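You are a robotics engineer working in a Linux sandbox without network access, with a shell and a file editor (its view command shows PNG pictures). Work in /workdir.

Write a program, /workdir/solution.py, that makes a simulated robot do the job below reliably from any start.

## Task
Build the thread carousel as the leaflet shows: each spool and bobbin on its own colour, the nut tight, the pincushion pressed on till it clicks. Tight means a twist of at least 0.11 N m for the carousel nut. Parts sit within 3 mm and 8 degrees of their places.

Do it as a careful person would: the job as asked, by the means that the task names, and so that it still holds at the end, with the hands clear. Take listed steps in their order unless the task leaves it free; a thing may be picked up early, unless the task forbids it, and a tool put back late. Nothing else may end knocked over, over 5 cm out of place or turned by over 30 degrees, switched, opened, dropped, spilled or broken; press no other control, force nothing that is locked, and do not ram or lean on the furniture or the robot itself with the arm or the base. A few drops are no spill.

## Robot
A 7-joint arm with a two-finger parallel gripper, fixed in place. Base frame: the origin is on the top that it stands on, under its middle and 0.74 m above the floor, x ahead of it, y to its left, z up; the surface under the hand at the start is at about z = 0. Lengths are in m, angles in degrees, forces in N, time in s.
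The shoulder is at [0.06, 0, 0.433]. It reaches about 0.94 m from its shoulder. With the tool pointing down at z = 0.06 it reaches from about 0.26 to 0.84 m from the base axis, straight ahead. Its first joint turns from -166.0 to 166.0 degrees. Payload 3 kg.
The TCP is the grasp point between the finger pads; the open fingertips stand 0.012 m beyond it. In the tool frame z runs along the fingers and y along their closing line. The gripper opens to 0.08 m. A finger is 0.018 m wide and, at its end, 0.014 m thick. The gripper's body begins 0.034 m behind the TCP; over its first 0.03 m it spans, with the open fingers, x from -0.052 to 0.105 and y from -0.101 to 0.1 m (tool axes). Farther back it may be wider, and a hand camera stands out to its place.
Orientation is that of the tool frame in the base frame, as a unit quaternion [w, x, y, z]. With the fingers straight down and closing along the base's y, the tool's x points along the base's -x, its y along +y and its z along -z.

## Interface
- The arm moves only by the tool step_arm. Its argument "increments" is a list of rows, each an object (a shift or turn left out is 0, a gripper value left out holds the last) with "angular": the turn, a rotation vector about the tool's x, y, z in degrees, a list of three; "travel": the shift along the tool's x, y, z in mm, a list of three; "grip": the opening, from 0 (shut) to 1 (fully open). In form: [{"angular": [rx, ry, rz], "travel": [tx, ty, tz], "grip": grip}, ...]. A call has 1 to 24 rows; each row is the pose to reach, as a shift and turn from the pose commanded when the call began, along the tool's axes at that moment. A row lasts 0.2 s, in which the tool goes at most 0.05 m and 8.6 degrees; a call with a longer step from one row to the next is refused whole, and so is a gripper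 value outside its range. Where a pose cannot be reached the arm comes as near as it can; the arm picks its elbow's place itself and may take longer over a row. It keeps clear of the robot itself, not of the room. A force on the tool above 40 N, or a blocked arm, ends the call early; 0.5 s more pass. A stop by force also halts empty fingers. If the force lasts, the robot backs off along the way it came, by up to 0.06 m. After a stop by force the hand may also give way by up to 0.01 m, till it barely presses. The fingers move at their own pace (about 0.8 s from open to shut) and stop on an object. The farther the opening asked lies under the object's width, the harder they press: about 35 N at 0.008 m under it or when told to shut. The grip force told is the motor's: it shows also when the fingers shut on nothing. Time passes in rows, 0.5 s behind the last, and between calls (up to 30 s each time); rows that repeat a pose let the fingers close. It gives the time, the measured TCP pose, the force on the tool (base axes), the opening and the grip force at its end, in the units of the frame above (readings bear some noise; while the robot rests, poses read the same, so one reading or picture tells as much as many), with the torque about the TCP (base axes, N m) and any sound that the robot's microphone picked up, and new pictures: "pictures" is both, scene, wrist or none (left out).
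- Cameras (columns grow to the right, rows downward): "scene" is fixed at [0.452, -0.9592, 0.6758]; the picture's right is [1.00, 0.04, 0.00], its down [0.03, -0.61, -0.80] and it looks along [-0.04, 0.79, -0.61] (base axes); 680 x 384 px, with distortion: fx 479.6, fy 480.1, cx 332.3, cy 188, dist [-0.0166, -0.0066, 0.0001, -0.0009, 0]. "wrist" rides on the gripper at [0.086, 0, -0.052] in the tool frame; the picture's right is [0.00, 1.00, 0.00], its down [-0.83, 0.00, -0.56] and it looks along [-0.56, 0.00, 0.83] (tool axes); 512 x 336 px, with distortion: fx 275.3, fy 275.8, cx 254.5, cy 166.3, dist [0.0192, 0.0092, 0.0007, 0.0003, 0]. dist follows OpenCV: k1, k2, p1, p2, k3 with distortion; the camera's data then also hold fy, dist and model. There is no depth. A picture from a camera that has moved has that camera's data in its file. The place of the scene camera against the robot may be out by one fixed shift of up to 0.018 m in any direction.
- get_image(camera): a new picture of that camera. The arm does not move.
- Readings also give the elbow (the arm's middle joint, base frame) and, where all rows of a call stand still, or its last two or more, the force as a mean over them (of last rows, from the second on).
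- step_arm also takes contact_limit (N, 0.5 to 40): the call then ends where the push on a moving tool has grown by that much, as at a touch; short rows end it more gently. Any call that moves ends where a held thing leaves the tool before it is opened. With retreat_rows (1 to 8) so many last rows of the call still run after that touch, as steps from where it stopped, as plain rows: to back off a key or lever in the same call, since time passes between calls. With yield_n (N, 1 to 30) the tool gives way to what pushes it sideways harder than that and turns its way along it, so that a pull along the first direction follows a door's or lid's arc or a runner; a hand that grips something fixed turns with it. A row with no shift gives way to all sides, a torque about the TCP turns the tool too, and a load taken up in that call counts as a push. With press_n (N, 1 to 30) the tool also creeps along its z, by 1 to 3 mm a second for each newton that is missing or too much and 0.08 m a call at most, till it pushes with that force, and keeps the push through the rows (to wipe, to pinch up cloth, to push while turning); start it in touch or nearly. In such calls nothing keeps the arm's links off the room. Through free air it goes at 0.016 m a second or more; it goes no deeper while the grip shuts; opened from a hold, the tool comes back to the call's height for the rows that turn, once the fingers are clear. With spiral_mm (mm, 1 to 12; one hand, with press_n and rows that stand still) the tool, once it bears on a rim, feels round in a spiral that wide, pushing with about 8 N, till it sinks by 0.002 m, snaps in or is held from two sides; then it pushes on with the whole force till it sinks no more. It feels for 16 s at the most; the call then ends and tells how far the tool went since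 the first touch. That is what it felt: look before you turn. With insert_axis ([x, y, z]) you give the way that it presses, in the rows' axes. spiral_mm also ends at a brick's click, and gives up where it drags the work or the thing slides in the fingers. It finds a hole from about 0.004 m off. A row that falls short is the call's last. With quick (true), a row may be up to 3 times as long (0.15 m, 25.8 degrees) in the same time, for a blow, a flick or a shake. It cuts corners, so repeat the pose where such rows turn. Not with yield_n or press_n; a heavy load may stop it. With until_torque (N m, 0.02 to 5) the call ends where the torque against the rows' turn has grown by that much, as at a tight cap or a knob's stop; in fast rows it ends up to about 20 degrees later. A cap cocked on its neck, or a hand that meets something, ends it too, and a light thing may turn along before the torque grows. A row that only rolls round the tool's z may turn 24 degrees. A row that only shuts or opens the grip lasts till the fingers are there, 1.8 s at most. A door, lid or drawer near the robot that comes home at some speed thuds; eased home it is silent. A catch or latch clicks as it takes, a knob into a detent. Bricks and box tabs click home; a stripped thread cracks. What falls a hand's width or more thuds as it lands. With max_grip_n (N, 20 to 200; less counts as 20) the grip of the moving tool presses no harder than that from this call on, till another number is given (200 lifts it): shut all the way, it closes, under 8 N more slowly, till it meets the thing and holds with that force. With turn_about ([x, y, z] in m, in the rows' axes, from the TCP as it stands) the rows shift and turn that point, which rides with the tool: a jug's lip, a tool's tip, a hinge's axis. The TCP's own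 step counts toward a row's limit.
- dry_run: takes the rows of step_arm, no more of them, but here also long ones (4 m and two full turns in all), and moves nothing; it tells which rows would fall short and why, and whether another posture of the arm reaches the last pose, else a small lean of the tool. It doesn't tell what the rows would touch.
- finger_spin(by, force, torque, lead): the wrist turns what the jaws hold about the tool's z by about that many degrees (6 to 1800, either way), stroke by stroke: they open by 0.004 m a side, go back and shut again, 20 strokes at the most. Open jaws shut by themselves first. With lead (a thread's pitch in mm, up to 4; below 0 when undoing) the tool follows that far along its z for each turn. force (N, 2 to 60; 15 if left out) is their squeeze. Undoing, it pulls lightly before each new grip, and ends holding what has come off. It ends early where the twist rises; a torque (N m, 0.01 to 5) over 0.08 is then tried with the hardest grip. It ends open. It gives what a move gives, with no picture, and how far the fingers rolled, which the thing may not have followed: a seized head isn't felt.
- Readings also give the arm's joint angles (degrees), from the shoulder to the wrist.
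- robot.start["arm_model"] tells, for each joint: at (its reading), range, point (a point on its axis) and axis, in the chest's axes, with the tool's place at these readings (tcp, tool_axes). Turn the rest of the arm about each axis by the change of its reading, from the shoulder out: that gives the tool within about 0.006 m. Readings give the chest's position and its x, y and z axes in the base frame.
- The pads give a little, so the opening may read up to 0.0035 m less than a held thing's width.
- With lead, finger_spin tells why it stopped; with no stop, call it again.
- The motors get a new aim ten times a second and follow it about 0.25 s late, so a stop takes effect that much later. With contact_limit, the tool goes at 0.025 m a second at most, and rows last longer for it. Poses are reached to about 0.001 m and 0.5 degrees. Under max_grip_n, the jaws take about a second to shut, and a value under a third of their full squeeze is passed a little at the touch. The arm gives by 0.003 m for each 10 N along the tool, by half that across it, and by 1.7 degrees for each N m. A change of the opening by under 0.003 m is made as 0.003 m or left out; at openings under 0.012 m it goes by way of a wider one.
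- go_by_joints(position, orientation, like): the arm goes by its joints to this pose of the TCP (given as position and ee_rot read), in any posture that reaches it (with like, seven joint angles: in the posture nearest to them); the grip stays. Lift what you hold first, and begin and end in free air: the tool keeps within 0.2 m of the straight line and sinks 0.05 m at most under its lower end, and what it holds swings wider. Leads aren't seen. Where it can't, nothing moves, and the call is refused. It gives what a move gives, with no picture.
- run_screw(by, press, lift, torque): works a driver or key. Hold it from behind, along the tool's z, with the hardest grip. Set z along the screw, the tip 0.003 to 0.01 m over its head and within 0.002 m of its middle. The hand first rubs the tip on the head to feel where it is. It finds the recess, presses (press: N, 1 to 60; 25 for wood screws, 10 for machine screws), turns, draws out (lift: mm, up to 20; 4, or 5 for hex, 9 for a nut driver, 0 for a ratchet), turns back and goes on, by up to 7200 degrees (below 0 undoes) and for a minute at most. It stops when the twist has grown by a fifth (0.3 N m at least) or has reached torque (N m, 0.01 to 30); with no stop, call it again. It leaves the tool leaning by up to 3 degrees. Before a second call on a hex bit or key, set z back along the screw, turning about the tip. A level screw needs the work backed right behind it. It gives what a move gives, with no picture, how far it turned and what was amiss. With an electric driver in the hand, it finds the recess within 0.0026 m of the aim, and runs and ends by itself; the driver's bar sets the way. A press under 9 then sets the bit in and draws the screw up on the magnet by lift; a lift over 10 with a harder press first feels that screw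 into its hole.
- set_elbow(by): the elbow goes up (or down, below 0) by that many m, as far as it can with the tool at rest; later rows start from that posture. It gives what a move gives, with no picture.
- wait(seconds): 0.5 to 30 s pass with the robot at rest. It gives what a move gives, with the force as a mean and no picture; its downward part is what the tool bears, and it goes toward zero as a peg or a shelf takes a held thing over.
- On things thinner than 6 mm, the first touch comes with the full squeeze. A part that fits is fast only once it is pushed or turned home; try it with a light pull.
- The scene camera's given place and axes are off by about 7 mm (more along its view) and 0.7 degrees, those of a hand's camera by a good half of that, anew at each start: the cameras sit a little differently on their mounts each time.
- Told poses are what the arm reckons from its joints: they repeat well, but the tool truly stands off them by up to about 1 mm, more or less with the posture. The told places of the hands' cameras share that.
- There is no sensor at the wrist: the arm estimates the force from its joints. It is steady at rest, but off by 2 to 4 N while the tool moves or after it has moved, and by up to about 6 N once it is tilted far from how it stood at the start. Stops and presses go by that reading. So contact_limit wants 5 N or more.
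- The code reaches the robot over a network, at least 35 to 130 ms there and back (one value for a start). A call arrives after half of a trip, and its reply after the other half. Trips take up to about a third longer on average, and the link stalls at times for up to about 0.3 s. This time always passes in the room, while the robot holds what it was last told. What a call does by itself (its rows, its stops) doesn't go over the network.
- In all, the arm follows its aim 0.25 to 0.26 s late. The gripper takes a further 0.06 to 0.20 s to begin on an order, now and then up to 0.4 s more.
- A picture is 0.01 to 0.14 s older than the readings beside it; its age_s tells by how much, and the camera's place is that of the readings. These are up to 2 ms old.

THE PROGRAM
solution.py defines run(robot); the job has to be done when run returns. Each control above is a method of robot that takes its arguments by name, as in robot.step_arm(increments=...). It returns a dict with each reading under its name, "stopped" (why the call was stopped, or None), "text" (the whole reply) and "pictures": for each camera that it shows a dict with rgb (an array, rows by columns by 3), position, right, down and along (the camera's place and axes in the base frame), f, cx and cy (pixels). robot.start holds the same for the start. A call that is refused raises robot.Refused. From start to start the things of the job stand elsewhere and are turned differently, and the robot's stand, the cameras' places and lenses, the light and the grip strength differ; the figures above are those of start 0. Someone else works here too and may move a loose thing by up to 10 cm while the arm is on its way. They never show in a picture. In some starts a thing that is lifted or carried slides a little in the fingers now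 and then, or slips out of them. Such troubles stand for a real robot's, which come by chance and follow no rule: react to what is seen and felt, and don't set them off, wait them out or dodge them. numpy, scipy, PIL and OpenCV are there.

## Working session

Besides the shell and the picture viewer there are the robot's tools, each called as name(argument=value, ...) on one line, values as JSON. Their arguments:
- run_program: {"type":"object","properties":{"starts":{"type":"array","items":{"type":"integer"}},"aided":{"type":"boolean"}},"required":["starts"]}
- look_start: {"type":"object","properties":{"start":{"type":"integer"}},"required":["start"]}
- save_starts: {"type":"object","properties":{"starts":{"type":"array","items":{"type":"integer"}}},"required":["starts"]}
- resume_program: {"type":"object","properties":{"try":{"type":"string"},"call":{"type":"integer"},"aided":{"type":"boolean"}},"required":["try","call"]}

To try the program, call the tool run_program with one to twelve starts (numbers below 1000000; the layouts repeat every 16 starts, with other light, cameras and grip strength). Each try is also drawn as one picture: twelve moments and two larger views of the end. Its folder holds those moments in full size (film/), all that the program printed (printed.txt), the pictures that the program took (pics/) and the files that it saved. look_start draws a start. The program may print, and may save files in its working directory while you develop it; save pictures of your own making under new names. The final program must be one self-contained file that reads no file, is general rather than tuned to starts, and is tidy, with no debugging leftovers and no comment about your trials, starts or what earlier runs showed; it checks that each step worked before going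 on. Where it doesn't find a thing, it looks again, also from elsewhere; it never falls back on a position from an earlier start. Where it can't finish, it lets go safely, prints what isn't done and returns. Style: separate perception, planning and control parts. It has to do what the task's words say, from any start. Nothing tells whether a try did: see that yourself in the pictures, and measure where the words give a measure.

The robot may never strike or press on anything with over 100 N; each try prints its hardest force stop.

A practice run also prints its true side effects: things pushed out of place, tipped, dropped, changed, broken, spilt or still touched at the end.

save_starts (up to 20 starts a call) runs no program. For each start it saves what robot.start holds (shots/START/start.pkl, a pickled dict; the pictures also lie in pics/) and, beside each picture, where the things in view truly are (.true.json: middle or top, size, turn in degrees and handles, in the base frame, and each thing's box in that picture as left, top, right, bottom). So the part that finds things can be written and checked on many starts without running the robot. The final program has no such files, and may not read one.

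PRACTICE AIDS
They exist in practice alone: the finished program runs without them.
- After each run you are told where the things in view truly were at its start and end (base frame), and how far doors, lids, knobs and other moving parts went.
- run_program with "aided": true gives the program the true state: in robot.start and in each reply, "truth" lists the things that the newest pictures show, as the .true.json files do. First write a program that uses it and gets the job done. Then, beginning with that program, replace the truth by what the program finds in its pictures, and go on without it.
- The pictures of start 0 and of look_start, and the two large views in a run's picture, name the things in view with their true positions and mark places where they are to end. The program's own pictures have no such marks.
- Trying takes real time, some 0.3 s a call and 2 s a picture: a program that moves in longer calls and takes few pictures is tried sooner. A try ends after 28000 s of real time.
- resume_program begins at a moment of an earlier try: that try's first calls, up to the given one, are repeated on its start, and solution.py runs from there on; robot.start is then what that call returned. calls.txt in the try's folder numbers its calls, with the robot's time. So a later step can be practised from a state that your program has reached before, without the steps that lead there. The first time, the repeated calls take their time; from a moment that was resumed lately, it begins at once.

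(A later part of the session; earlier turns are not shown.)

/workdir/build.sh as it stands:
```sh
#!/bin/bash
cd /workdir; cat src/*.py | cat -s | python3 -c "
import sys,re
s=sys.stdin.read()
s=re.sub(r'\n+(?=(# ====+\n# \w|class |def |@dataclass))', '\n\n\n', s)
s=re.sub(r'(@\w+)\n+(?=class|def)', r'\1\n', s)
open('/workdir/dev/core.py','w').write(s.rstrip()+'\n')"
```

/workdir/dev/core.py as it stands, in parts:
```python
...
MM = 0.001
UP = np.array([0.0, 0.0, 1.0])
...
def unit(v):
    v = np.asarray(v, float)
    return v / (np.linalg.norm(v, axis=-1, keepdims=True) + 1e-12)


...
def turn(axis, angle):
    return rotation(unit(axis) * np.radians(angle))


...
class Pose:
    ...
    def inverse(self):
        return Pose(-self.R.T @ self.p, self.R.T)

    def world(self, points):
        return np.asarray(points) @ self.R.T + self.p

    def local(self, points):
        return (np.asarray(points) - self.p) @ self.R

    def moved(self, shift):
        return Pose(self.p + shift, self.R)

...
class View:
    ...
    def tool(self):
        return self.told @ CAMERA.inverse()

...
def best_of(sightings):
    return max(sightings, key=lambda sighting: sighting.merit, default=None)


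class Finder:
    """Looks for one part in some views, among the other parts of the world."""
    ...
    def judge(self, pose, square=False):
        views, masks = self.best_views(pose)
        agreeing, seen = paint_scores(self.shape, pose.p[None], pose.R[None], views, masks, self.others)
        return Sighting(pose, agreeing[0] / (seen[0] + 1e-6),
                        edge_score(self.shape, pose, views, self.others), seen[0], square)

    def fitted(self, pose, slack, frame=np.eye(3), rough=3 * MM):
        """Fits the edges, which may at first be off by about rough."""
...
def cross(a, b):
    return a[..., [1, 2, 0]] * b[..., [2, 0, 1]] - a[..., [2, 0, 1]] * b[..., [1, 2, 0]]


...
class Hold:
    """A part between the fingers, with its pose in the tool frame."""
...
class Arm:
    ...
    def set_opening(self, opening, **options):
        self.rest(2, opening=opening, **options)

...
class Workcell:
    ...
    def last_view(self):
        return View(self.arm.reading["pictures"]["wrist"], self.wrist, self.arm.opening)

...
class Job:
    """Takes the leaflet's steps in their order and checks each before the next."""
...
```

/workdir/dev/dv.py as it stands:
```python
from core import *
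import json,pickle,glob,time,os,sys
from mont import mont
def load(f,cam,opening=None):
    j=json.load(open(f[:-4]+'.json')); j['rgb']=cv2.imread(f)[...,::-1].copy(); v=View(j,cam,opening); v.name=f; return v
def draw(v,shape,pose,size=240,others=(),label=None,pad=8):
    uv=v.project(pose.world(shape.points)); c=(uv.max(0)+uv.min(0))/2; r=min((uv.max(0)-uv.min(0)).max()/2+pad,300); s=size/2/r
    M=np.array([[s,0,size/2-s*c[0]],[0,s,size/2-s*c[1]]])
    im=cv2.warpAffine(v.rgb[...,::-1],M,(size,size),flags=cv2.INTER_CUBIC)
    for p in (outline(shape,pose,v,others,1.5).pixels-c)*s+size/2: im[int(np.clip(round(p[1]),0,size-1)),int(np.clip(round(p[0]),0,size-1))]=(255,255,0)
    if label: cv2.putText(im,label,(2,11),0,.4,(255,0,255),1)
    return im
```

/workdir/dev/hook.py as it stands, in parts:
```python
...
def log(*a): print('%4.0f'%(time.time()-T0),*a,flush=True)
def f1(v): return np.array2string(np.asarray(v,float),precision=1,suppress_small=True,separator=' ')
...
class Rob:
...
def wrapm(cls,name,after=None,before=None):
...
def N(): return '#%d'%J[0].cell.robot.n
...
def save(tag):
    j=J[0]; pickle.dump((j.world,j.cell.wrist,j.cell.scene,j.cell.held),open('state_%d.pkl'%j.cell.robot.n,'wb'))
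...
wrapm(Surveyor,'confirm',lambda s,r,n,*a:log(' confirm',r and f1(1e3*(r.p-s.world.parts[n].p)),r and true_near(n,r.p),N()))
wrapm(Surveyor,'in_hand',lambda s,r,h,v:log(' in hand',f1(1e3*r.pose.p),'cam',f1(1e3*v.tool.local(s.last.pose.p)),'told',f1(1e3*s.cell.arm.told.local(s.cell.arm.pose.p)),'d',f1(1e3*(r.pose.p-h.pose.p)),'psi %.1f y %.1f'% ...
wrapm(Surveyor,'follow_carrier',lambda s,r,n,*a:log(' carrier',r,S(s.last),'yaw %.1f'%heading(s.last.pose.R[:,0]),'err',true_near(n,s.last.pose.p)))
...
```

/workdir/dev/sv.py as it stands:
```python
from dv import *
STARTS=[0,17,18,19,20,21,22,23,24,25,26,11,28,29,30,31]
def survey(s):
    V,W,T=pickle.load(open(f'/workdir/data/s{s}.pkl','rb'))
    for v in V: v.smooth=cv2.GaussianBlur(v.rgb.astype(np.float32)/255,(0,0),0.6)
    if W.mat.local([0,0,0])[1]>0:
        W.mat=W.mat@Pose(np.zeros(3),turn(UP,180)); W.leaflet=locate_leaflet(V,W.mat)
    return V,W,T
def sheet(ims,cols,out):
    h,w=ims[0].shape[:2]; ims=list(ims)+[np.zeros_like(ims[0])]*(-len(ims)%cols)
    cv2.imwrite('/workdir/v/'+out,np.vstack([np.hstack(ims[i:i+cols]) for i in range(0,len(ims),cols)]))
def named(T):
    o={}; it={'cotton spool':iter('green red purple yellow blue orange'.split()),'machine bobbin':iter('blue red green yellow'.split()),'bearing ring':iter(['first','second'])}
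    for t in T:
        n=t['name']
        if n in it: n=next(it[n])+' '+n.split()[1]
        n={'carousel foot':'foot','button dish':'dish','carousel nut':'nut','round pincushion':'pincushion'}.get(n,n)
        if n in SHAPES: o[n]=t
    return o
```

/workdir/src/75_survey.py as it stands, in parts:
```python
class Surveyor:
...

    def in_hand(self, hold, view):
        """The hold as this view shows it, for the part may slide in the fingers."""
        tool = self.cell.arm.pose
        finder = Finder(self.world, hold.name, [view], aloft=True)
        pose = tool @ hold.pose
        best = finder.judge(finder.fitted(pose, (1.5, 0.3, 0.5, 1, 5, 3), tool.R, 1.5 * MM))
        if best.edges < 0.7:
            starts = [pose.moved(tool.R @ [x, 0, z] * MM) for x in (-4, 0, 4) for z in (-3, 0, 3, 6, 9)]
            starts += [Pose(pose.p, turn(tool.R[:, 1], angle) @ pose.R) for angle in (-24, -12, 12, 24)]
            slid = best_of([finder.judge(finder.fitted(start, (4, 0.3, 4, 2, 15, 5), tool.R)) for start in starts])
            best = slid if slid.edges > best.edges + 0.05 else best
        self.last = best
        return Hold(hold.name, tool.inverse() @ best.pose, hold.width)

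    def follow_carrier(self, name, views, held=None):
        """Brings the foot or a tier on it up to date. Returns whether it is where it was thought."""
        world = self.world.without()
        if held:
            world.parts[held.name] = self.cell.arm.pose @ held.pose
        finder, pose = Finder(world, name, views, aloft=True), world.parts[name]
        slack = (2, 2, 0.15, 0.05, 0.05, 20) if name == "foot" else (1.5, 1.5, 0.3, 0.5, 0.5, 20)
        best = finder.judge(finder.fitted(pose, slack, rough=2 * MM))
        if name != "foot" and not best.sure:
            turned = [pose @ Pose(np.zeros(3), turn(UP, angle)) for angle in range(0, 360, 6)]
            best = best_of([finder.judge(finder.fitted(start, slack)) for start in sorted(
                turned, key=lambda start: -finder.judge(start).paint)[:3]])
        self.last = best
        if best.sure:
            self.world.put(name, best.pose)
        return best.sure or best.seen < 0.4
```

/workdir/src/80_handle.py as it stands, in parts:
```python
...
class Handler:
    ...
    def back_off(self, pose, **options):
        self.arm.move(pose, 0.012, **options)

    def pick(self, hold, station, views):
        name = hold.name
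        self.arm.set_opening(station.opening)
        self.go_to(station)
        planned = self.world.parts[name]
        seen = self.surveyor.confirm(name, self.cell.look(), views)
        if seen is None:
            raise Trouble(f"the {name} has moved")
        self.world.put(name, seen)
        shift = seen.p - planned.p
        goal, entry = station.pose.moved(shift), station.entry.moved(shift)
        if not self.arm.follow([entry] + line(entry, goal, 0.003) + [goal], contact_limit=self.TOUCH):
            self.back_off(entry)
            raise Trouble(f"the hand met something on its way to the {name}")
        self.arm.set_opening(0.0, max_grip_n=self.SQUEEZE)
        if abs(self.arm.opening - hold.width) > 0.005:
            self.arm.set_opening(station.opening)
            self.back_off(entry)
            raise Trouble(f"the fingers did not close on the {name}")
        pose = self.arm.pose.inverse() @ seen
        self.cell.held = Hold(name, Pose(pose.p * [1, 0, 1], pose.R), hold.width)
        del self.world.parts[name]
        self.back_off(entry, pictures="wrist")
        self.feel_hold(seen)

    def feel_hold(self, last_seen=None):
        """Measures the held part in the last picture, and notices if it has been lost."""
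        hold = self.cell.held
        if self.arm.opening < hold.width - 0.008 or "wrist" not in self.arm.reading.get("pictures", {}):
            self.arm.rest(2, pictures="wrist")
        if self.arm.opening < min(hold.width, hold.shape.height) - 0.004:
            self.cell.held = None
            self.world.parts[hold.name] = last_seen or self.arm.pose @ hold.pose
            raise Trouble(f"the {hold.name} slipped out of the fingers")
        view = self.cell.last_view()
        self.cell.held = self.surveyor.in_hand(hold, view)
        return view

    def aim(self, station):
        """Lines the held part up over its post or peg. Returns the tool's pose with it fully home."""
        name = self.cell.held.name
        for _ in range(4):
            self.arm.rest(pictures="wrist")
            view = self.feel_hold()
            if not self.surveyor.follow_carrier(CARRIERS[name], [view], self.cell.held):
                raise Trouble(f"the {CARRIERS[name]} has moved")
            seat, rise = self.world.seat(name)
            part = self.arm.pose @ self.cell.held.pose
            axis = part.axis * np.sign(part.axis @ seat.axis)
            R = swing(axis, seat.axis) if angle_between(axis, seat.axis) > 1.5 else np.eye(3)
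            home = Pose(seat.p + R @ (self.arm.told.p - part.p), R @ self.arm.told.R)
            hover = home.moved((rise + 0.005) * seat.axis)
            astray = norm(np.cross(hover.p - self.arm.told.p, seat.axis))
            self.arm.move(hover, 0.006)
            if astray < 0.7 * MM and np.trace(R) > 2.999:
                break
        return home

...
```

```bash
cd /workdir && grep -v "confirm\|inspect\|pick psi" runs/012_start0/printed.txt | cut -c1-175 | sed -n 1,105p
```

```text
  71 == red spool #105
  83  in hand [-0.7  0.1  6.1] cam [-0.4 -0.2  5.8] told [ 0.2 -0.4  0.2] d [-0.5  0.1 -0. ] psi 1.3 y -0.3 p0.92 e0.83 s1.6 o27.8 err [-1.1 -1.  -0.4] #118
  83  thread c0.0(y141 p1 r-0 o36) #118
  89  in hand [-0.1  0.4  6. ] cam [-0.5 -0.2  6. ] told [ 0.1  0.3 -0.2] d [ 0.6  0.3 -0.1] psi 1.1 y -0.1 p0.83 e0.83 s1.6 o27.8 err [-1.1 -0.5  0.4] #124
  90  carrier True p0.80 e0.73 s1.7 yaw 170.6 err [-0.7 -0.8  0.4]
  97  let go at [ 417.9 -182.8   61.5] F [-1.4, -0.9, -0.2] #126
 104  carrier True p0.83 e0.90 s4.1 yaw 171.5 err [-0.4 -0.5  0.5]
 104  seated True p0.63 e0.80 s3.0 off [ 0.4 -0.2 -0.7] err [-0.4 -0.6 -0.3] #136
 104 == orange spool #136
 115  in hand [-0.4 -0.2  5.5] cam [ 0.  -0.1  5.6] told [0.2 0.2 0.1] d [-0.3 -0.2 -0.2] psi 1.0 y -0.3 p0.95 e0.80 s1.6 o27.8 err [-0.6 -1.3  0.4] #151
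 115  thread c0.0(y-99 p1 r-0 o36) #151
 119  in hand [-0.5 -0.3  5.6] cam [-0.1 -0.1  5.6] told [ 0.2  0.2 -0.2] d [-0.1 -0.1  0.1] psi 1.1 y -0.2 p0.90 e0.82 s1.6 o27.8 err [-0.5 -1.5  0.6] #156
 119  carrier True p0.84 e0.73 s1.5 yaw 171.5 err [-0.7 -0.2  0.7]
 125  let go at [ 437.3 -234.4   61.7] F [-0.9, -0.6, -0.2] #158
 130  carrier True p0.79 e0.86 s3.8 yaw 170.2 err [-0.7 -0.3  0.4]
 130  seated True p0.81 e0.83 s3.0 off [ 0.7  0.1 -0.4] err [-0.2 -0.5 -0.5] #165
 130 == yellow spool #165
 140  in hand [-0.7  0.4  5.8] cam [-0.4 -0.4  5.6] told [ 0.4 -0.4 -0. ] d [-0.9  0.4 -0.3] psi 1.2 y -0.2 p0.96 e0.80 s1.6 o27.5 err [-0.9 -0.2  0.1] #178
 140  thread c0.0(y-40 p1 r0 o36) #178
 149  in hand [-0.5 -0.5  5.7] cam [-0.5  0.   5.7] told [ 0.4  0.1 -0.4] d [ 0.2 -0.8 -0.1] psi 1.0 y -0.0 p0.92 e0.73 s1.6 o27.5 err [ 0.3 -1.3 -0.3] #184
 149  carrier True p0.78 e0.73 s1.6 yaw 170.1 err [-0.9 -0.1  0.7]
 150  in hand [-0.4 -0.7  5.6] cam [-0.4 -0.2  5.6] told [ 0.  -0.4 -0.1] d [ 0.1 -0.2 -0.1] psi 1.1 y -0.0 p0.89 e0.78 s1.6 o27.5 err [-0.4 -1.6  0.4] #186
 150  carrier True p0.82 e0.73 s1.5 yaw 170.2 err [-1.2 -0.3  0.8]
 159  let go at [ 491.3 -242.8   61.7] F [0.4, -4.1, 1.5] #188
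 164  carrier True p0.76 e0.86 s3.3 yaw 170.4 err [-0.4 -1.1  0.5]
 164  seated True p0.79 e0.80 s3.0 off [ 0.3  0.9 -0.4] err [-0.   0.2 -0.3] #195
 164 == green spool #195
 176  in hand [1.5 0.4 6.3] cam [ 1.3 -0.3  6. ] told [-0.3 -0.2 -0.2] d [-1.1  0.4  0.4] psi -26.7 y -0.0 p0.91 e0.61 s1.7 o28.2 err [-1.6  0.4  0.7] #206
 176  thread c0.0(y168 p-27 r-0 o36) #206
 181  in hand [1.5 0.7 6.5] cam [ 1.2 -0.3  6.5] told [-0.3  0.5 -0.2] d [0.  0.3 0.2] psi -28.4 y -0.4 p0.92 e0.60 s1.7 o28.2 err [-2.7 -0.2 -0.3] #212
 181  carrier True p0.71 e0.87 s0.9 yaw 170.3 err [-0.  -1.4  0.3]
 183  in hand [1.1 0.5 6.6] cam [ 1.1 -0.   6.6] told [-0.1  0.3 -0.4] d [-0.4 -0.2  0.1] psi -28.6 y -0.1 p0.92 e0.62 s1.7 o28.2 err [-2.9 -0.2 -0.3] #214
 183  carrier True p0.68 e0.87 s0.7 yaw 170.3 err [-0.1 -0.9  0.4]
 187    #216 step_arm stopped: stopped in row 9: the force on the tool changed by as much as was asked; the commanded pose now lies on the row's line, as far along as the tool
 189  in hand [1.1 0.8 6.7] cam [ 1.2 -0.3  6.5] told [-0.  -0.8  0.9] d [0.  0.3 0.1] psi -28.3 y -0.2 p0.91 e0.62 s1.7 o28.2 err [-2.4 -0.2 -0.8] #218
 190  carrier True p0.66 e0.87 s0.7 yaw 170.5 err [-0.2 -0.2  0.1]
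 191  in hand [1.  0.7 6.8] cam [ 1.2 -0.1  6.4] told [-0.3 -0.2  1. ] d [-0.1 -0.1  0.1] psi -28.1 y -0.2 p0.91 e0.61 s1.7 o28.2 err [-2.5 -0.6 -0.7] #220
 191  carrier True p0.70 e0.86 s0.7 yaw 170.5 err [-0.4 -0.3  0.1]
 194    #222 step_arm stopped: stopped in row 9: the force on the tool changed by as much as was asked; the commanded pose now lies on the row's line, as far along as the tool
 196  in hand [1.1 0.7 6.8] cam [ 1.  -0.1  6.8] told [-0.7 -0.3  0.8] d [ 0.1  0.  -0.1] psi -29.2 y -0.2 p0.90 e0.63 s1.8 o28.2 err [-2.4 -0.4 -0.4] #224
 196  carrier True p0.72 e0.86 s0.8 yaw 170.4 err [-0.3 -0.2  0.2]
 201    #226 step_arm stopped: stopped in row 10: the force on the tool changed by as much as was asked; the commanded pose now lies on the row's line, as far along as the too
green spool: the green spool does not go on
 206  in hand [1.  0.7 6.8] cam [0.7 0.1 7.1] told [ 0.2  0.4 -0. ] d [-0.1 -0.1 -0. ] psi -29.8 y -0.0 p0.95 e0.60 s1.8 o28.2 err [-1.8  1.4  0. ] #231
 208  let go at [ 604.2 -324.9   29.6] F [0.4, -2.6, 0.3] #232
 209 == green spool #234
 219  in hand [-0.3 -0.1  6.6] cam [ 0.4 -0.2  6.5] told [ 0.2 -0.2  0.1] d [-0.8 -0.1  0. ] psi 1.0 y -0.3 p0.93 e0.80 s1.6 o27.8 err [-0.4 -1.3  0.3] #245
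 219  thread c0.0(y20 p1 r-0 o36) #245
 223  in hand [ 0.7 -0.6  6.7] cam [-0.  -0.2  6.9] told [-0.2  0.3  0.2] d [ 1.  -0.4  0. ] psi 0.9 y -0.1 p0.93 e0.76 s1.7 o27.8 err [ 0.1 -0.8  0.2] #250
 223  carrier True p0.71 e0.75 s1.7 yaw 170.1 err [-0.8 -0.4  0.5]
 233  let go at [ 525.8 -201.6   61.7] F [-0.3, -1.4, 1.4] #252
 238  carrier True p0.85 e0.86 s3.4 yaw 169.0 err [-0.6 -0.4  0.4]
 238  seated True p0.48 e0.79 s3.1 off [-0.6 -0.5 -0.9] err [-1.2 -1.4 -0.4] #260
 238 == blue spool #260
 248  in hand [-2.8 -0.6  6.3] cam [-3.6 -0.1  6.4] told [0.5 0.1 0. ] d [-0.4 -0.6 -0.2] psi 21.8 y 0.4 p0.73 e0.84 s1.4 o27.8 err [ 0.3 -1.  -0.3] #273
 248  thread c0.2(y88 p22 r0 o36) #273
 252  in hand [-2.6 -0.3  6.5] cam [-3.4 -0.3  6.1] told [ 0.4  0.3 -0.8] d [0.3 0.3 0.2] psi 22.0 y 0.8 p0.63 e0.83 s1.4 o27.8 err [-0.4 -0.4 -0.5] #278
 252  carrier True p0.89 e0.80 s1.7 yaw 169.1 err [-0.3 -0.7  0.3]
 253  in hand [-2.7 -0.1  6.4] cam [-3.6 -0.3  6.3] told [ 0.5  0.2 -0.2] d [-0.1  0.2 -0.1] psi 21.9 y 0.8 p0.57 e0.84 s1.4 o27.8 err [-0.5 -0.4  0. ] #280
 253  carrier True p0.90 e0.79 s1.7 yaw 169.1 err [-0.3 -0.8  0.4]
 260  let go at [ 508.1 -150.3   61.4] F [-1.1, -1.2, 0.0] #282
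 264  carrier True p0.86 e0.85 s3.2 yaw 168.6 err [-0.5 -0.9  0.3]
 264  seated True p0.48 e0.78 s3.0 off [ 0.1 -0.6 -0.3] err [ 0.  -1.2 -0.1] #289
 264 == purple spool #289
 278  in hand [0.9 0.2 6.4] cam [ 1.  -0.4  6. ] told [-0.   0.1 -0.1] d [-1.   0.2 -0.2] psi -19.0 y -0.4 p0.95 e0.69 s1.7 o27.5 err [-1.9 -0.8 -0.5] #302
 278  thread c0.6(y-75 p-19 r-0 o36) #302
 286  in hand [ 0.5 -0.3  6.3] cam [0.6 0.1 6.4] told [-0.5 -0.5  0. ] d [-0.4 -0.5 -0. ] psi -19.3 y -0.0 p0.94 e0.61 s1.7 o27.5 err [ 0.2 -2.9 -0.4] #309
 286  carrier True p0.76 e0.87 s0.7 yaw 168.6 err [-0.4 -0.8  0.4]
 288  in hand [ 0.7 -0.5  6.3] cam [ 1.  -0.1  6. ] told [-0.7  0.3 -0.6] d [ 0.2 -0.3 -0. ] psi -18.4 y -0.0 p0.95 e0.63 s1.6 o27.5 err [-0.5 -2.3  0.2] #311
 288  carrier True p0.82 e0.87 s0.6 yaw 168.6 err [-0.5 -0.8  0.4]
 290  in hand [ 0.6 -0.6  6.2] cam [ 0.8 -0.2  6.2] told [ 0.1  0.1 -0.2] d [-0.1 -0.1 -0.1] psi -18.7 y 0.1 p0.96 e0.62 s1.7 o27.5 err [-0.6 -2.3  0.1] #313
 290  carrier True p0.86 e0.86 s0.6 yaw 168.6 err [-0.6 -0.5  0.5]
 300  let go at [ 453.9 -140.5   61.7] F [0.6, -3.7, 1.3] #315
 306  carrier True p0.80 e0.86 s3.0 yaw 168.9 err [-0.3 -1.2  0.4]
 306  seated True p0.54 e0.81 s3.0 off [ 0.2  0.6 -0.3] err [ 0.  -0.5 -0. ] #324
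 306 == second ring #324
 318  in hand [ 1.5 -0.2 10.2] cam [ 1.  -0.  10.7] told [-0.1 -0.3  0.2] d [-0.9 -0.2 -0.3] psi 2.6 y -0.0 p0.95 e0.78 s2.2 o28.2 err [ 0.4 -0.4  0.6] #336
 318  thread c0.9(y-27 p3 r-0 o37) #336
 322  in hand [ 1.9 -0.5 10.2] cam [ 1.6 -0.1 10.2] told [ 0.1 -0.  -0.4] d [ 0.4 -0.2 -0. ] psi 1.8 y 0.0 p0.98 e0.87 s2.1 o28.2 err [-0.6 -0.5  0.6] #341
 322  carrier True p0.00 e0.56 s0.0 yaw 0.7 err [ 0.3 -0.4  0.1]
 327  let go at [ 472.2 -191.7  124.2] F [0.0, -1.0, 0.2] #344
 331  carrier True p0.00 e0.57 s0.0 yaw 0.6 err [ 0.5 -0.7  0.1]
 331  seated True p0.84 e0.76 s4.4 off [0.4 0.2 0. ] err [ 0.3 -0.3  0.1] #350
 331 == small tier #350
 341  in hand [ 0.1  0.7 17.3] cam [-0.1 -0.2 17.2] told [-0.   0.2  0.1] d [ 0.4  0.7 -0.8] psi -0.3 y -0.3 p0.78 e0.78 s1.8 o25.6 err [-0.4 -1.   1.1] #361
 341  thread c0.2(y151 p-0 r-0 o34) #361
 344  in hand [ 0.2  0.7 17. ] cam [-0.  -0.1 17.1] told [-0.   0.1 -0.1] d [ 0.1  0.  -0.2] psi -0.3 y -0.1 p0.76 e0.76 s1.8 o25.6 err [-0.1 -0.7  1.4] #366
 344  carrier True p0.00 e0.00 s0.0 yaw 0.6 err [-0.1 -0.5  0.1]
 349  let go at [ 471.8 -191.7  121.5] F [-1.1, -0.3, 2.9] #369
 354  carrier True p0.00 e0.58 s0.0 yaw 0.7 err [ 0.2 -0.6  0.1]
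 354  seated True p0.86 e0.82 s5.2 off [-0.   0.2  1.1] err [-0.1 -0.3  1.2] #375
 354 == red bobbin #375
 367  in hand [-0.4 -0.1 11.9] cam [-1.  -0.1 11.8] told [0.1 0.1 0.1] d [-0.7 -0.1  0.2] psi -0.1 y 0.5 p0.85 e0.66 s2.5 o19.8 err [-0.6 -0.2 -0. ] #386
 367  thread c0.7(y31 p-0 r0 o28) #386
 372  in hand [-2.7 -0.5 13.4] cam [-3.3 -0.  13.3] told [ 0.  -0.3 -0.7] d [-2.3 -0.4  1.5] psi 0.7 y 0.6 p0.79 e0.73 s2.0 o19.5 err [ 2.2  0.4 -1.7] #391
 372  carrier True p0.82 e0.76 s2.3 yaw 30.7 err [-0.  -0.4  1.1]
 374  in hand [-2.8 -0.5 13.4] cam [-3.6 -0.3 13.4] told [-0.1 -0.1 -0.7] d [-0.1  0.  -0. ] psi 0.3 y 0.7 p0.50 e0.69 s1.4 o19.5 err [ 2.   1.3 -2. ] #393
 374  carrier True p0.87 e0.76 s2.3 yaw 30.7 err [-0.2 -0.4  1.5]
 379    #395 step_arm stopped: stopped in row 8: the force on the tool changed by as much as was asked; the commanded pose now lies on the row's line, as far along as the tool
 381  in hand [-2.7 -0.6 13.4] cam [-3.4 -0.2 13.3] told [0.3 0.2 1. ] d [ 0.1 -0.1  0. ] psi 0.3 y 0.9 p0.27 e0.69 s1.1 o19.5 err [ 2.3  0.8 -1.5] #397
 382  carrier True p0.87 e0.75 s2.3 yaw 30.7 err [-0.3 -0.9  1.5]
 386    #399 step_arm stopped: stopped in row 9: the force on the tool changed by as much as was asked; the commanded pose now lies on the row's line, as far along as the tool
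 389  in hand [-2.6 -0.6 13.3] cam [-3.4 -0.3 13.3] told [0.7 0.3 0.6] d [ 0.1  0.  -0. ] psi 0.4 y 1.0 p0.55 e0.68 s1.3 o19.5 err [ 2.3  0.6 -1.3] #401
 389  carrier True p0.89 e0.77 s2.3 yaw 30.3 err [-0.3 -0.9  1.6]
 394    #403 step_arm stopped: stopped in row 9: the force on the tool changed by as much as was asked; the commanded pose now lies on the row's line, as far along as the tool
```

```bash
cd /workdir && ls runs/012_start0/pics | head -8; ls runs/012_start0/pics | wc -l; ls runs/012_start0; sed -n 384,394p runs/012_start0/calls.txt; python3 -c "
import json;print(json.load(open(sorted(__import__('glob').glob('runs/012_start0/pics/*wrist.json'))[5])))"
```

```text
131_wrist.json
131_wrist.png
133_wrist.json
133_wrist.png
136_wrist.json
136_wrist.png
142_wrist.json
142_wrist.png
222
calls.txt
film
film.png
pics
printed.txt
solution.py
state_105.pkl
state_118.pkl
state_136.pkl
state_151.pkl
state_165.pkl
state_178.pkl
state_195.pkl
state_206.pkl
state_234.pkl
state_245.pkl
state_260.pkl
state_273.pkl
state_289.pkl
state_302.pkl
state_324.pkl
state_336.pkl
state_350.pkl
state_361.pkl
state_375.pkl
state_386.pkl
state_412.pkl
state_423.pkl
state_451.pkl
state_462.pkl
state_494.pkl
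state_505.pkl
384 698.2 s step_arm
385 699.8 s step_arm
386 701.5 s step_arm
387 704.1 s go_by_joints
388 705.1 s go_by_joints
389 706.4 s step_arm
390 706.5 s dry_run
391 707.3 s step_arm
392 708.9 s step_arm
393 709.6 s step_arm
394 711.2 s step_arm
{'position': [0.4834, -0.2379, 0.1598], 'right': [-0.6311, -0.7756, -0.0098], 'down': [-0.6562, 0.5271, 0.54], 'along': [-0.4137, 0.3473, -0.8416], 'f': 275.3, 'cx': 254.5, 'cy': 166.3, 'fy': 275.8, 'dist': [0.0192, 0.0092, 0.0007, 0.0003, 0], 'model': 'radial', 'age_s': 0.045}
```

```bash
cd /workdir && ls runs/012_start0/pics/*wrist.png | sed 's/.*\///;s/_wrist.png//' | tr '\n' ' '; grep -c . runs/012_start0/calls.txt
```

```text
131 133 136 142 146 153 162 166 171 174 179 183 188 196 198 200 204 209 212 219 221 228 231 233 235 239 243 249 251 255 258 262 269 275 277 281 284 290 297 300 305 307 311 314 320 322 329 331 334 338 342 345 352 354 357 365 368 371 373 378 381 386 393 396 398 400 404 407 412 420 422 424 426 430 433 438 441 445 449 457 462 465 469 472 477 479 481 485 489 498 503 505 509 513 518 520 522 526 528 530 534 543 548 550 554 557 562 567 569 573 575 525
```

```bash
cd /workdir/dev && cat > ih.py <<'E'
from sv import *
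F=sorted(glob.glob('/workdir/runs/012_start0/pics/*wrist.png'))
ims=[]
for st,ks,o in ((206,(25,26),.0282),(386,(73,74),.0198),(505,(106,107),.0198)):
    W,cam,_,h=pickle.load(open(f'/workdir/runs/012_start0/state_{st}.pkl','rb'))
    for k in ks:
        v=load(F[k],cam,o); ims.append(draw(v,h.shape,v.tool@h.pose,330,pad=25))
sheet(ims,3,'a.png')
E
python3 ih.py
```

```text
(no output)
```

View /workdir/v/a.png

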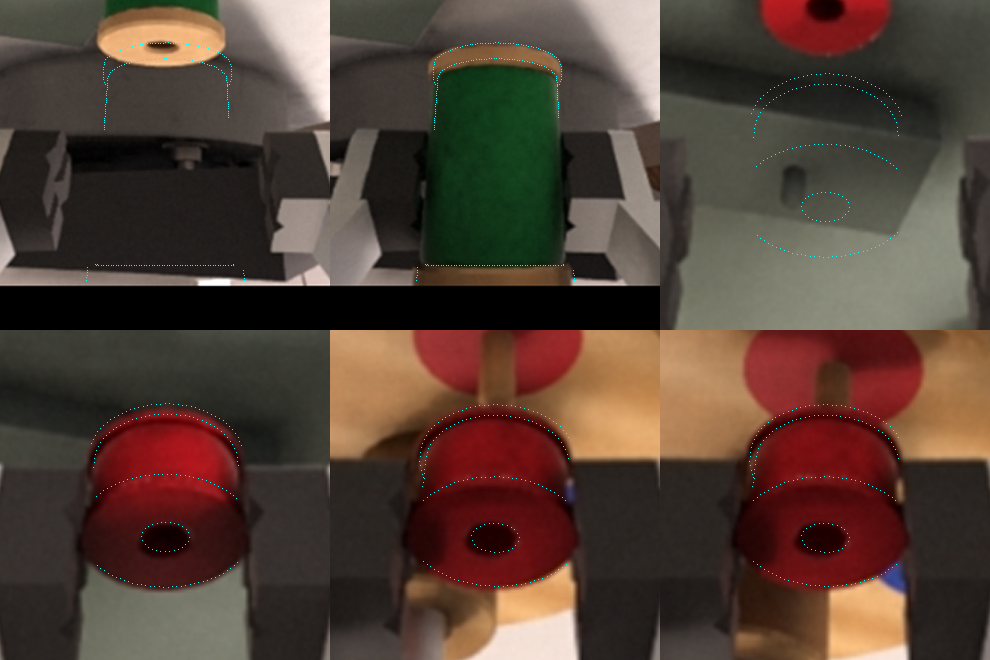

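```bash
cd /workdir && python3 - <<'E'
p='src/75_survey.py'; s=open(p).read()
a=s.index('    def in_hand('); b=s.index('    def follow_carrier(')
s=s[:a]+'''    def in_hand(self, hold, view, resting=False):
        """The hold as this view shows it. Closing fingers push a part sideways; in the air it slides down."""
        tool = view.tool
        finder = Finder(self.world, hold.name, [view], aloft=True)
        pose, across = tool @ hold.pose, tool.R[:, 1]
        sideways = unit(np.cross(across, UP))
        frame = np.column_stack([sideways, across, np.cross(sideways, across)])
        slack = (2, 0.3, 0.05, 0.3, 3, 0.3) if resting else (0.05, 0.3, 2, 0.3, 1, 0.3)
        best = finder.judge(finder.fitted(pose, slack, frame, 1.5 * MM))
        if best.edges < 0.55:
            starts = [pose.moved(frame @ [x, 0, -z] * MM) for x in (-4, 0, 4) for z in (-3, 0, 3, 6, 9)]
            starts += [Pose(pose.p, turn(across, angle) @ pose.R) for angle in (-24, -12, 12, 24)]
            slid = best_of([finder.judge(finder.fitted(start, (2, 0.3, 2, 2, 15, 5), frame)) for start in starts])
            best = slid if slid.edges > best.edges + 0.1 else best
        self.last = best
        return Hold(hold.name, tool.inverse() @ best.pose, hold.width)

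'''+s[b:]
s=s.replace("world.parts[held.name] = self.cell.arm.pose @ held.pose","world.parts[held.name] = views[0].tool @ held.pose")
open(p,'w').write(s)
p='src/80_handle.py'; s=open(p).read()
s=s.replace("self.arm.set_opening(0.0, max_grip_n=self.SQUEEZE)","self.arm.set_opening(0.0, max_grip_n=self.SQUEEZE, pictures=\"wrist\")")
s=s.replace('''        pose = self.arm.pose.inverse() @ seen
        self.cell.held = Hold(name, Pose(pose.p * [1, 0, 1], pose.R), hold.width)
        del self.world.parts[name]
        self.back_off(entry, pictures="wrist")
''','''        view = self.cell.last_view()
        pose = view.tool.inverse() @ seen
        self.cell.held = self.surveyor.in_hand(Hold(name, Pose(pose.p * [1, 0, 1], pose.R), hold.width), view, True)
        del self.world.parts[name]
        self.back_off(entry, pictures="wrist")
''')
s=s.replace("part = self.arm.pose @ self.cell.held.pose\n","part = view.tool @ self.cell.held.pose\n")
open(p,'w').write(s)
p='dev/hook.py'; s=open(p).read()
s=s.replace("lambda s,r,h,v:log(' in hand',f1(1e3*r.pose.p),'cam',f1(1e3*v.tool.local(s.last.pose.p)),'told',f1(1e3*s.cell.arm.told.local(s.cell.arm.pose.p)),","lambda s,r,h,v,*a:log(' in hand',f1(1e3*r.pose.p),'told',f1(1e3*s.cell.arm.told.local(v.tool.p)),")
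s+='''
import os,sys
def dump(c,v):
    os.makedirs('cases',exist_ok=True); r=c.robot; p=dict(c.arm.reading['pictures']['wrist']); p['rgb']=cv2.imencode('.png',p['rgb'])[1]
    fr=sys._getframe(); st=[]
    while fr: st.append(fr.f_code.co_name); fr=fr.f_back
    pickle.dump(dict(pic=p,opening=c.arm.opening,world=c.world,cam=c.wrist,held=c.held,pose=c.arm.pose,told=c.arm.told,truth=r.truth,stack=st,n=r.n),open('cases/%04d.pkl'%r.n,'wb'))
wrapm(Workcell,'last_view',dump)
'''
open(p,'w').write(s)
E
./build.sh; df -h . | tail -1
cat > solution.py <<'E'
import sys; sys.path.insert(0,'/workdir/dev')
from hook import *
def run(robot):
    j=Job(Rob(robot)); b=j.build
    def build(n):
        if n=='nut': save(''); log('stop at nut',N()); raise SystemExit
        return b(n)
    j.build=build
    try: j.run()
    except SystemExit: pass
    except Trouble as t: log('GAVE UP',t)
    print('.\n'*1500)
E
```

```text
/dev/vda        252G  2.0G   80G   3% /
```

run_program(starts=[0,24], aided=true)

```text
start 0: the program ran to its end; ended at 550 s after 313 calls; force stops 0; side effects: thread spool yellow is still touched; picture: runs/013_start0/film.png
truly, at the start (base frame, m): carousel foot middle [0.472, -0.191, 0.085], turned -45.0 degrees; bearing ring middle [0.457, -0.341, 0.012], turned 150.0 degrees; bearing ring middle [0.5, -0.407, 0.011], turned -33.0 degrees; large tier middle [0.639, -0.265, 0.039], turned -45.0 degrees; cotton spool middle [0.228, -0.122, 0.029], turned 33.0 degrees; cotton spool middle [0.314, -0.181, 0.029], turned -49.0 degrees; cotton spool middle [0.306, -0.113, 0.029], turned -10.0 degrees; cotton spool middle [0.358, -0.135, 0.029], turned 167.0 degrees; cotton spool middle [0.309, 0.073, 0.029], turned 114.0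 degrees; cotton spool middle [0.531, -0.105, 0.029], turned -69.0 degrees; small tier middle [0.429, 0.054, 0.026], turned 134.0 degrees; machine bobbin middle [0.65, -0.483, 0.018], turned 47.0 degrees; machine bobbin middle [0.478, -0.377, 0.014], turned 94.0 degrees; machine bobbin middle [0.686, -0.362, 0.014], turned -142.0 degrees; machine bobbin middle [0.729, -0.446, 0.009], turned -7.0 degrees; button dish middle [0.398, -0.284, 0.014], turned -44.0 degrees
truly, at the end (base frame, m): carousel foot middle [0.473, -0.191, 0.085], turned -45.0 degrees; bearing ring middle [0.457, -0.341, 0.012], turned 150.0 degrees; large tier middle [0.473, -0.191, 0.063], turned 165.0 degrees; cotton spool middle [0.228, -0.122, 0.029], turned 33.0 degrees; cotton spool middle [0.487, -0.138, 0.061], turned 145.0 degrees; cotton spool middle [0.306, -0.113, 0.029], turned -10.0 degrees; cotton spool middle [0.421, -0.204, 0.093], turned 53.0 degrees; cotton spool middle [0.435, -0.152, 0.061], turned 64.0 degrees; machine bobbin middle [0.65, -0.483, 0.018], turned 47.0 degrees; machine bobbin middle [0.478, -0.377, 0.014], turned 94.0 degrees; machine bobbin middle [0.686, -0.362, 0.014], turned -142.0 degrees; machine bobbin middle [0.73, -0.446, 0.006], turned -6.0 degrees; button dish middle [0.398, -0.284, 0.014], turned -44.0 degrees; carousel nut middle [0.747, -0.356, 0.023], turned -73.0 degrees; round pincushion middle [0.82, -0.326, 0.028], turned 141.0 degrees; carousel project board middle [0.487, -0.177, 0.013], turned -45.0 degrees

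.
.
.
.
.
.
.
.
.
.
.
.
.
.
.
.
.
.
.
.
.
.
.
.
.
.
.
.
.
.
.
.
.
.
.
.
.
.
.
.
.
.
.
.
.
.
.
.
.
.
.
.
.
.
.
.
.
.
.
.
.
.
.
.
.
.
.
.
.
.
.
.
.
.
.
.
.
.
.
.
.
.
.
.
.
.
.
.
.
.
.
.
.
.
.
.
.
.
.
.
.
.
.
.
.
.
.
.
.
.
.
.
.
.
.
.
.
.
.
.
.
.
.
.
.
.
.
.
.
.
.
.
.
.
.
.
.
.
.
.
.
.
.
.
.
.
.
.
.
.
.
.
.
.
.
.
.
.
.
.
.
.
.
.
.
.
.
.
.
.
.
.
.
.
.
.
.
.
.
.
.
.
.
.
.
.
.
.
.
.
.
.
.
.
.
.
.
.
.
.
.
.
.
.
.
.
.
.
.
.
.
.
.
.
.
.
.
.
.
.
.
.
.
.
.
.
.
.
.
.
.
.
.
.
.
.
.
.
.
.
.
.
.
.
.
.
.
.
.
.
.
.
.
.
.
.
.
.
.
.
.
.
.
.
.
.
.
.
.
.
.
.
.
.
.
.
.
.
.
.
.
.
.
.
.
.
.
.
.
.
.
.
.
.
.
.
.
.
.
.
.
.
.
.
.
.
.
.
.
.
.
.
.
.
.
.
.
.
.
.
.
.
.
.
.
.
.
.
.
.
.
.
.
.
.
.
.
.
.
.
.
.
.
.
.
.
.
.
.
.
.
.
.
.
.
.
.
.
.
.
.
.
.
.
.
.
.
.
.
.
.
.
.
.
.
.
.
.
.
.
.
.
.
.
.
.
.
.
.
.
.
.
.
.
.
.
.
.
.
.
.
.
.
.
.
.
.
.
.
.
.
.
.
.
.
.
.
.
.
.
.
.
.
.
.
.
.
.
.
.
.
.
.
.
.
.
.
.
.
.
.
.
.
.
.
.
.
.
.
.
.
.
.
.
.
.
.
.
.
.
.
.
.
.
.
.
.
.
.
.
.
.
.
.
.
.
.
.
.
.
.
.
.
.
.
.
.
.
.
.
.
.
.
.
.
.
.
.
.
.
.
.
.
.
.
.
.
.
.
.
.
.
.
.
.
.
.
.
.
.
.
.
.
.
.
.
.
.
.
.
.
.
.
.
.
.
.
.
.
.
.
.
.
.
.
.
.
.
.
.
.
.
.
.
.
.
.
.
.
.
.
.
.
.
.
.
.
.
.
.
.
.
.
.
.
.
.
.
.
.
.
.
.
.
.
.
.
.
.
.
.
.
.
.
.
.
.
.
.
.
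.
.
.
.
.
.
.
.
.
.
.
.
.
.
.
.
.
.
.
.
.
.
.
.
.
.
.
.
.
.
.
.
.
.
.
.
.
.
.
.
.
.
.
.
.
.
.
.
.
.
.
.
.
.
.
.
.
.
.
.
.
.
.
.
.
.
.
.
.
.
.
.
.
.
.
.
.
.
.
.
.
.
.
.
.
.
.
.
.
.
.
.
.
.
.
.
.
.
.
.
.
.
.
.
.
.
.
.
.
.
.
.
.
.
.
.
.
.
.
.
.
.
.
.
.
.
.
.
.
.
.
.
.
.
.
.
.
.
.
.
.
.
.
.
.
.
.
.
.
.
.
.
.
.
.
.
.
.
.
.
.
.
.
.
.
.
.
.
.
.
.
.
.
.
.
.
.
.
.
.
.
.
.
.
.
.
.
.
.
.
.
.
.
.
.
.
.
.
.
.
.
.
.
.
.
.
.
.
.
.
.
.
.
.
.
.
.
.
.
.
.
.
.
.
.
.
.
.
.
.
.
.
.
.
.
.
.
.
.
.
.
.
.
.
.
.
.
.
.
.
.
.
.
.
.
.
.
.
.
.
.
.
.
.
.
.
.
.
.
.
.
.
.
.
.
.
.
.
.
.
.
.
.
.
.
.
.
.
.
.
.
.
.
.
.
.
.
.
.
.
.
.
.
.
.
.
.
.
.
.
.
.
.
.
.
.
.
.
.
.
.
.
.
.
.
.
.
.
.
.
.
.
.
.
.
.
.
.
.
.
.
.
.
.
.
.
.
.
.
.
.
.
.
.
.
.
.
.
.
.
.
.
.
.
.
.
.
.
.
.
.
.
.
.
.
.
.
.
.
.
.
.
.
.
.
.
.
.
.
.
.
.
.
.
.
.
.
.
.
.
.
.
.
.
.
.
.
.
.
.
.
.
.
.
.
.
.
.
.
.
.
.
.
.
.
.
.
.
.
.
.
.
.
.
.
.
.
.
.
.
.
.
.
.
.
.
.
.
.
.
.
.
.
.
.
.
.
.
.
.
.
.
.
.
.
.
.
.
.
.
.
.
.
.
.
.
.
.
.
.
.
.
.
.
.
.
.
.
.
.
.
.
.
.
.
.
.
.
.
.
.
.
.
.
.
.
.
.
.
.
.
.
.
.
.
.
.
.
.
.
.
.
.
.
.
.
.
.
.
.
.
.
.
.
.
.
.
.
.
.
.
.
.
.
.
.
.
.
.
.
.
.
.
.
.
.
.
.
.
.
.
.
.
.
.
.
.
.
.
.
.
.
.
.
.
.
.
.
.
.
.
.
.
.
.
.
.
.
.
.
.
.
.
.
.
.
.
.
.
.
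.
.
.
.
.
.
.
.
.
.
.
.
.
.
.
.
.
.
.
.
.
.
.
.
.
.
.
.
.
.
.
.
.
.
.
.
.
.
.
.
.
.
.
.
.
.
.
.
.

start 24: the program ran to its end; ended at 389 s after 201 calls; force stops 0; side effects: thread spool red is still touched; picture: runs/013_start24/film.png
truly, at the start (base frame, m): carousel foot middle [0.525, 0.252, 0.085], turned -1.0 degrees; bearing ring middle [0.243, 0.185, 0.012], turned 5.0 degrees; bearing ring middle [0.516, 0.132, 0.012], turned 136.0 degrees; large tier middle [0.696, 0.315, 0.039], turned -1.0 degrees; cotton spool middle [0.585, 0.082, 0.014], turned -6.0 degrees; cotton spool middle [0.289, 0.099, 0.014], turned 179.0 degrees; cotton spool middle [0.328, 0.235, 0.029], turned -102.0 degrees; cotton spool middle [0.417, 0.226, 0.029], turned -179.0 degrees; cotton spool middle [0.328, 0.35, 0.029], turned 149.0 degrees; cotton spool middle [0.23, 0.312, 0.029], turned -74.0 degrees; small tier middle [0.422, 0.359, 0.026], turned -1.0 degrees; machine bobbin middle [0.825, 0.196, 0.014], turned 179.0 degrees; machine bobbin middle [0.652, 0.204, 0.014], turned -151.0 degrees; machine bobbin middle [0.885, 0.157, 0.006], turned 16.0 degrees; machine bobbin middle [0.702, 0.11, 0.01], turned -157.0 degrees; button dish middle [0.525, 0.401, 0.014], turned -73.0 degrees
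truly, at the end (base frame, m): carousel foot middle [0.525, 0.252, 0.085], turned -1.0 degrees; bearing ring middle [0.516, 0.132, 0.012], turned 136.0 degrees; large tier middle [0.526, 0.252, 0.063], turned 51.0 degrees; cotton spool middle [0.585, 0.082, 0.014], turned -6.0 degrees; cotton spool middle [0.255, 0.374, 0.064], turned -15.0 degrees; cotton spool middle [0.328, 0.235, 0.029], turned -102.0 degrees; cotton spool middle [0.417, 0.226, 0.029], turned -179.0 degrees; cotton spool middle [0.328, 0.35, 0.029], turned 149.0 degrees; cotton spool middle [0.23, 0.312, 0.029], turned -74.0 degrees; small tier middle [0.422, 0.359, 0.026], turned -1.0 degrees; machine bobbin middle [0.825, 0.196, 0.014], turned 179.0 degrees; machine bobbin middle [0.652, 0.204, 0.014], turned -151.0 degrees; machine bobbin middle [0.885, 0.157, 0.006], turned 16.0 degrees; machine bobbin middle [0.702, 0.109, 0.01], turned -158.0 degrees; button dish middle [0.525, 0.401, 0.014], turned -73.0 degrees; carousel nut middle [0.363, 0.164, 0.023], turned 43.0 degrees

.
.
.
.
.
.
.
.
.
.
.
.
.
.
.
.
.
.
.
.
.
.
.
.
.
.
.
.
.
.
.
.
.
.
.
.
.
.
.
.
.
.
.
.
.
.
.
.
.
.
.
.
.
.
.
.
.
.
.
.
.
.
.
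.
.
.
.
.
.
.
.
.
.
.
.
.
.
.
.
.
.
.
.
.
.
.
.
.
.
.
.
.
.
.
.
.
.
.
.
.
.
.
.
.
.
.
.
.
.
.
.
.
.
.
.
.
.
.
.
.
.
.
.
.
.
.
.
.
.
.
.
.
.
.
.
.
.
.
.
.
.
.
.
.
.
.
.
.
.
.
.
.
.
.
.
.
.
.
.
.
.
.
.
.
.
.
.
.
.
.
.
.
.
.
.
.
.
.
.
.
.
.
.
.
.
.
.
.
.
.
.
.
.
.
.
.
.
.
.
.
.
.
.
.
.
.
.
.
.
.
.
.
.
.
.
.
.
.
.
.
.
.
.
.
.
.
.
.
.
.
.
.
.
.
.
.
.
.
.
.
.
.
.
.
.
.
.
.
.
.
.
.
.
.
.
.
.
.
.
.
.
.
.
.
.
.
.
.
.
.
.
.
.
.
.
.
.
.
.
.
.
.
.
.
.
.
.
.
.
.
.
.
.
.
.
.
.
.
.
.
.
.
.
.
.
.
.
.
.
.
.
.
.
.
.
.
.
.
.
.
.
.
.
.
.
.
.
.
.
.
.
.
.
.
.
.
.
.
.
.
.
.
.
.
.
.
.
.
.
.
.
.
.
.
.
.
.
.
.
.
.
.
.
.
.
.
.
.
.
.
.
.
.
.
.
.
.
.
.
.
.
.
.
.
.
.
.
.
.
.
.
.
.
.
.
.
.
.
.
.
.
.
.
.
.
.
.
.
.
.
.
.
.
.
.
.
.
.
.
.
.
.
.
.
.
.
.
.
.
.
.
.
.
.
.
.
.
.
.
.
.
.
.
.
.
.
.
.
.
.
.
.
.
.
.
.
.
.
.
.
.
.
.
.
.
.
.
.
.
.
.
.
.
.
.
.
.
.
.
.
.
.
.
.
.
.
.
.
.
.
.
.
.
.
.
.
.
.
.
.
.
.
.
.
.
.
.
.
.
.
.
.
.
.
.
.
.
.
.
.
.
.
.
.
.
.
.
.
.
.
.
.
.
.
.
.
.
.
.
.
.
.
.
.
.
.
.
.
.
.
.
.
.
.
.
.
.
.
.
.
.
.
.
.
.
.
.
.
.
.
.
.
.
.
.
.
.
.
.
.
.
.
.
.
.
.
.
.
.
.
.
.
.
.
.
.
.
.
.
.
.
.
.
.
.
.
.
.
.
.
.
.
.
.
.
.
.
.
.
.
.
.
.
.
.
.
.
.
.
.
.
.
.
.
.
.
.
.
.
.
.
.
.
.
.
.
.
.
.
.
.
.
.
.
.
.
.
.
.
.
.
.
.
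.
.
.
.
.
.
.
.
.
.
.
.
.
.
.
.
.
.
.
.
.
.
.
.
.
.
.
.
.
.
.
.
.
.
.
.
.
.
.
.
.
.
.
.
.
.
.
.
.
.
.
.
.
.
.
.
.
.
.
.
.
.
.
.
.
.
.
.
.
.
.
.
.
.
.
.
.
.
.
.
.
.
.
.
.
.
.
.
.
.
.
.
.
.
.
.
.
.
.
.
.
.
.
.
.
.
.
.
.
.
.
.
.
.
.
.
.
.
.
.
.
.
.
.
.
.
.
.
.
.
.
.
.
.
.
.
.
.
.
.
.
.
.
.
.
.
.
.
.
.
.
.
.
.
.
.
.
.
.
.
.
.
.
.
.
.
.
.
.
.
.
.
.
.
.
.
.
.
.
.
.
.
.
.
.
.
.
.
.
.
.
.
.
.
.
.
.
.
.
.
.
.
.
.
.
.
.
.
.
.
.
.
.
.
.
.
.
.
.
.
.
.
.
.
.
.
.
.
.
.
.
.
.
.
.
.
.
.
.
.
.
.
.
.
.
.
.
.
.
.
.
.
.
.
.
.
.
.
.
.
.
.
.
.
.
.
.
.
.
.
.
.
.
.
.
.
.
.
.
.
.
.
.
.
.
.
.
.
.
.
.
.
.
.
.
.
.
.
.
.
.
.
.
.
.
.
.
.
.
.
.
.
.
.
.
.
.
.
.
.
.
.
.
.
.
.
.
.
.
.
.
.
.
.
.
.
.
.
.
.
.
.
.
.
.
.
.
.
.
.
.
.
.
.
.
.
.
.
.
.
.
.
.
.
.
.
.
.
.
.
.
.
.
.
.
.
.
.
.
.
.
.
.
.
.
.
.
.
.
.
.
.
.
.
.
.
.
.
.
.
.
.
.
.
.
.
.
.
.
.
.
.
.
.
.
.
.
.
.
.
.
.
.
.
.
.
.
.
.
.
.
.
.
.
.
.
.
.
.
.
.
.
.
.
.
.
.
.
.
.
.
.
.
.
.
.
.
.
.
.
.
.
.
.
.
.
.
.
.
.
.
.
.
.
.
.
.
.
.
.
.
.
.
.
.
.
.
.
.
.
.
.
.
.
.
.
.
.
.
.
.
.
.
.
.
.
.
.
.
.
.
.
.
.
.
.
.
.
.
.
.
.
.
.
.
.
.
.
.
.
.
.
.
.
.
.
.
.
.
.
.
.
.
.
.
.
.
.
.
.
.
.
.
.
.
.
.
.
.
.
.
.
.
.
.
.
.
.
.
.
.
.
.
.
.
.
.
.
.
.
.
.
.
.
.
.
```

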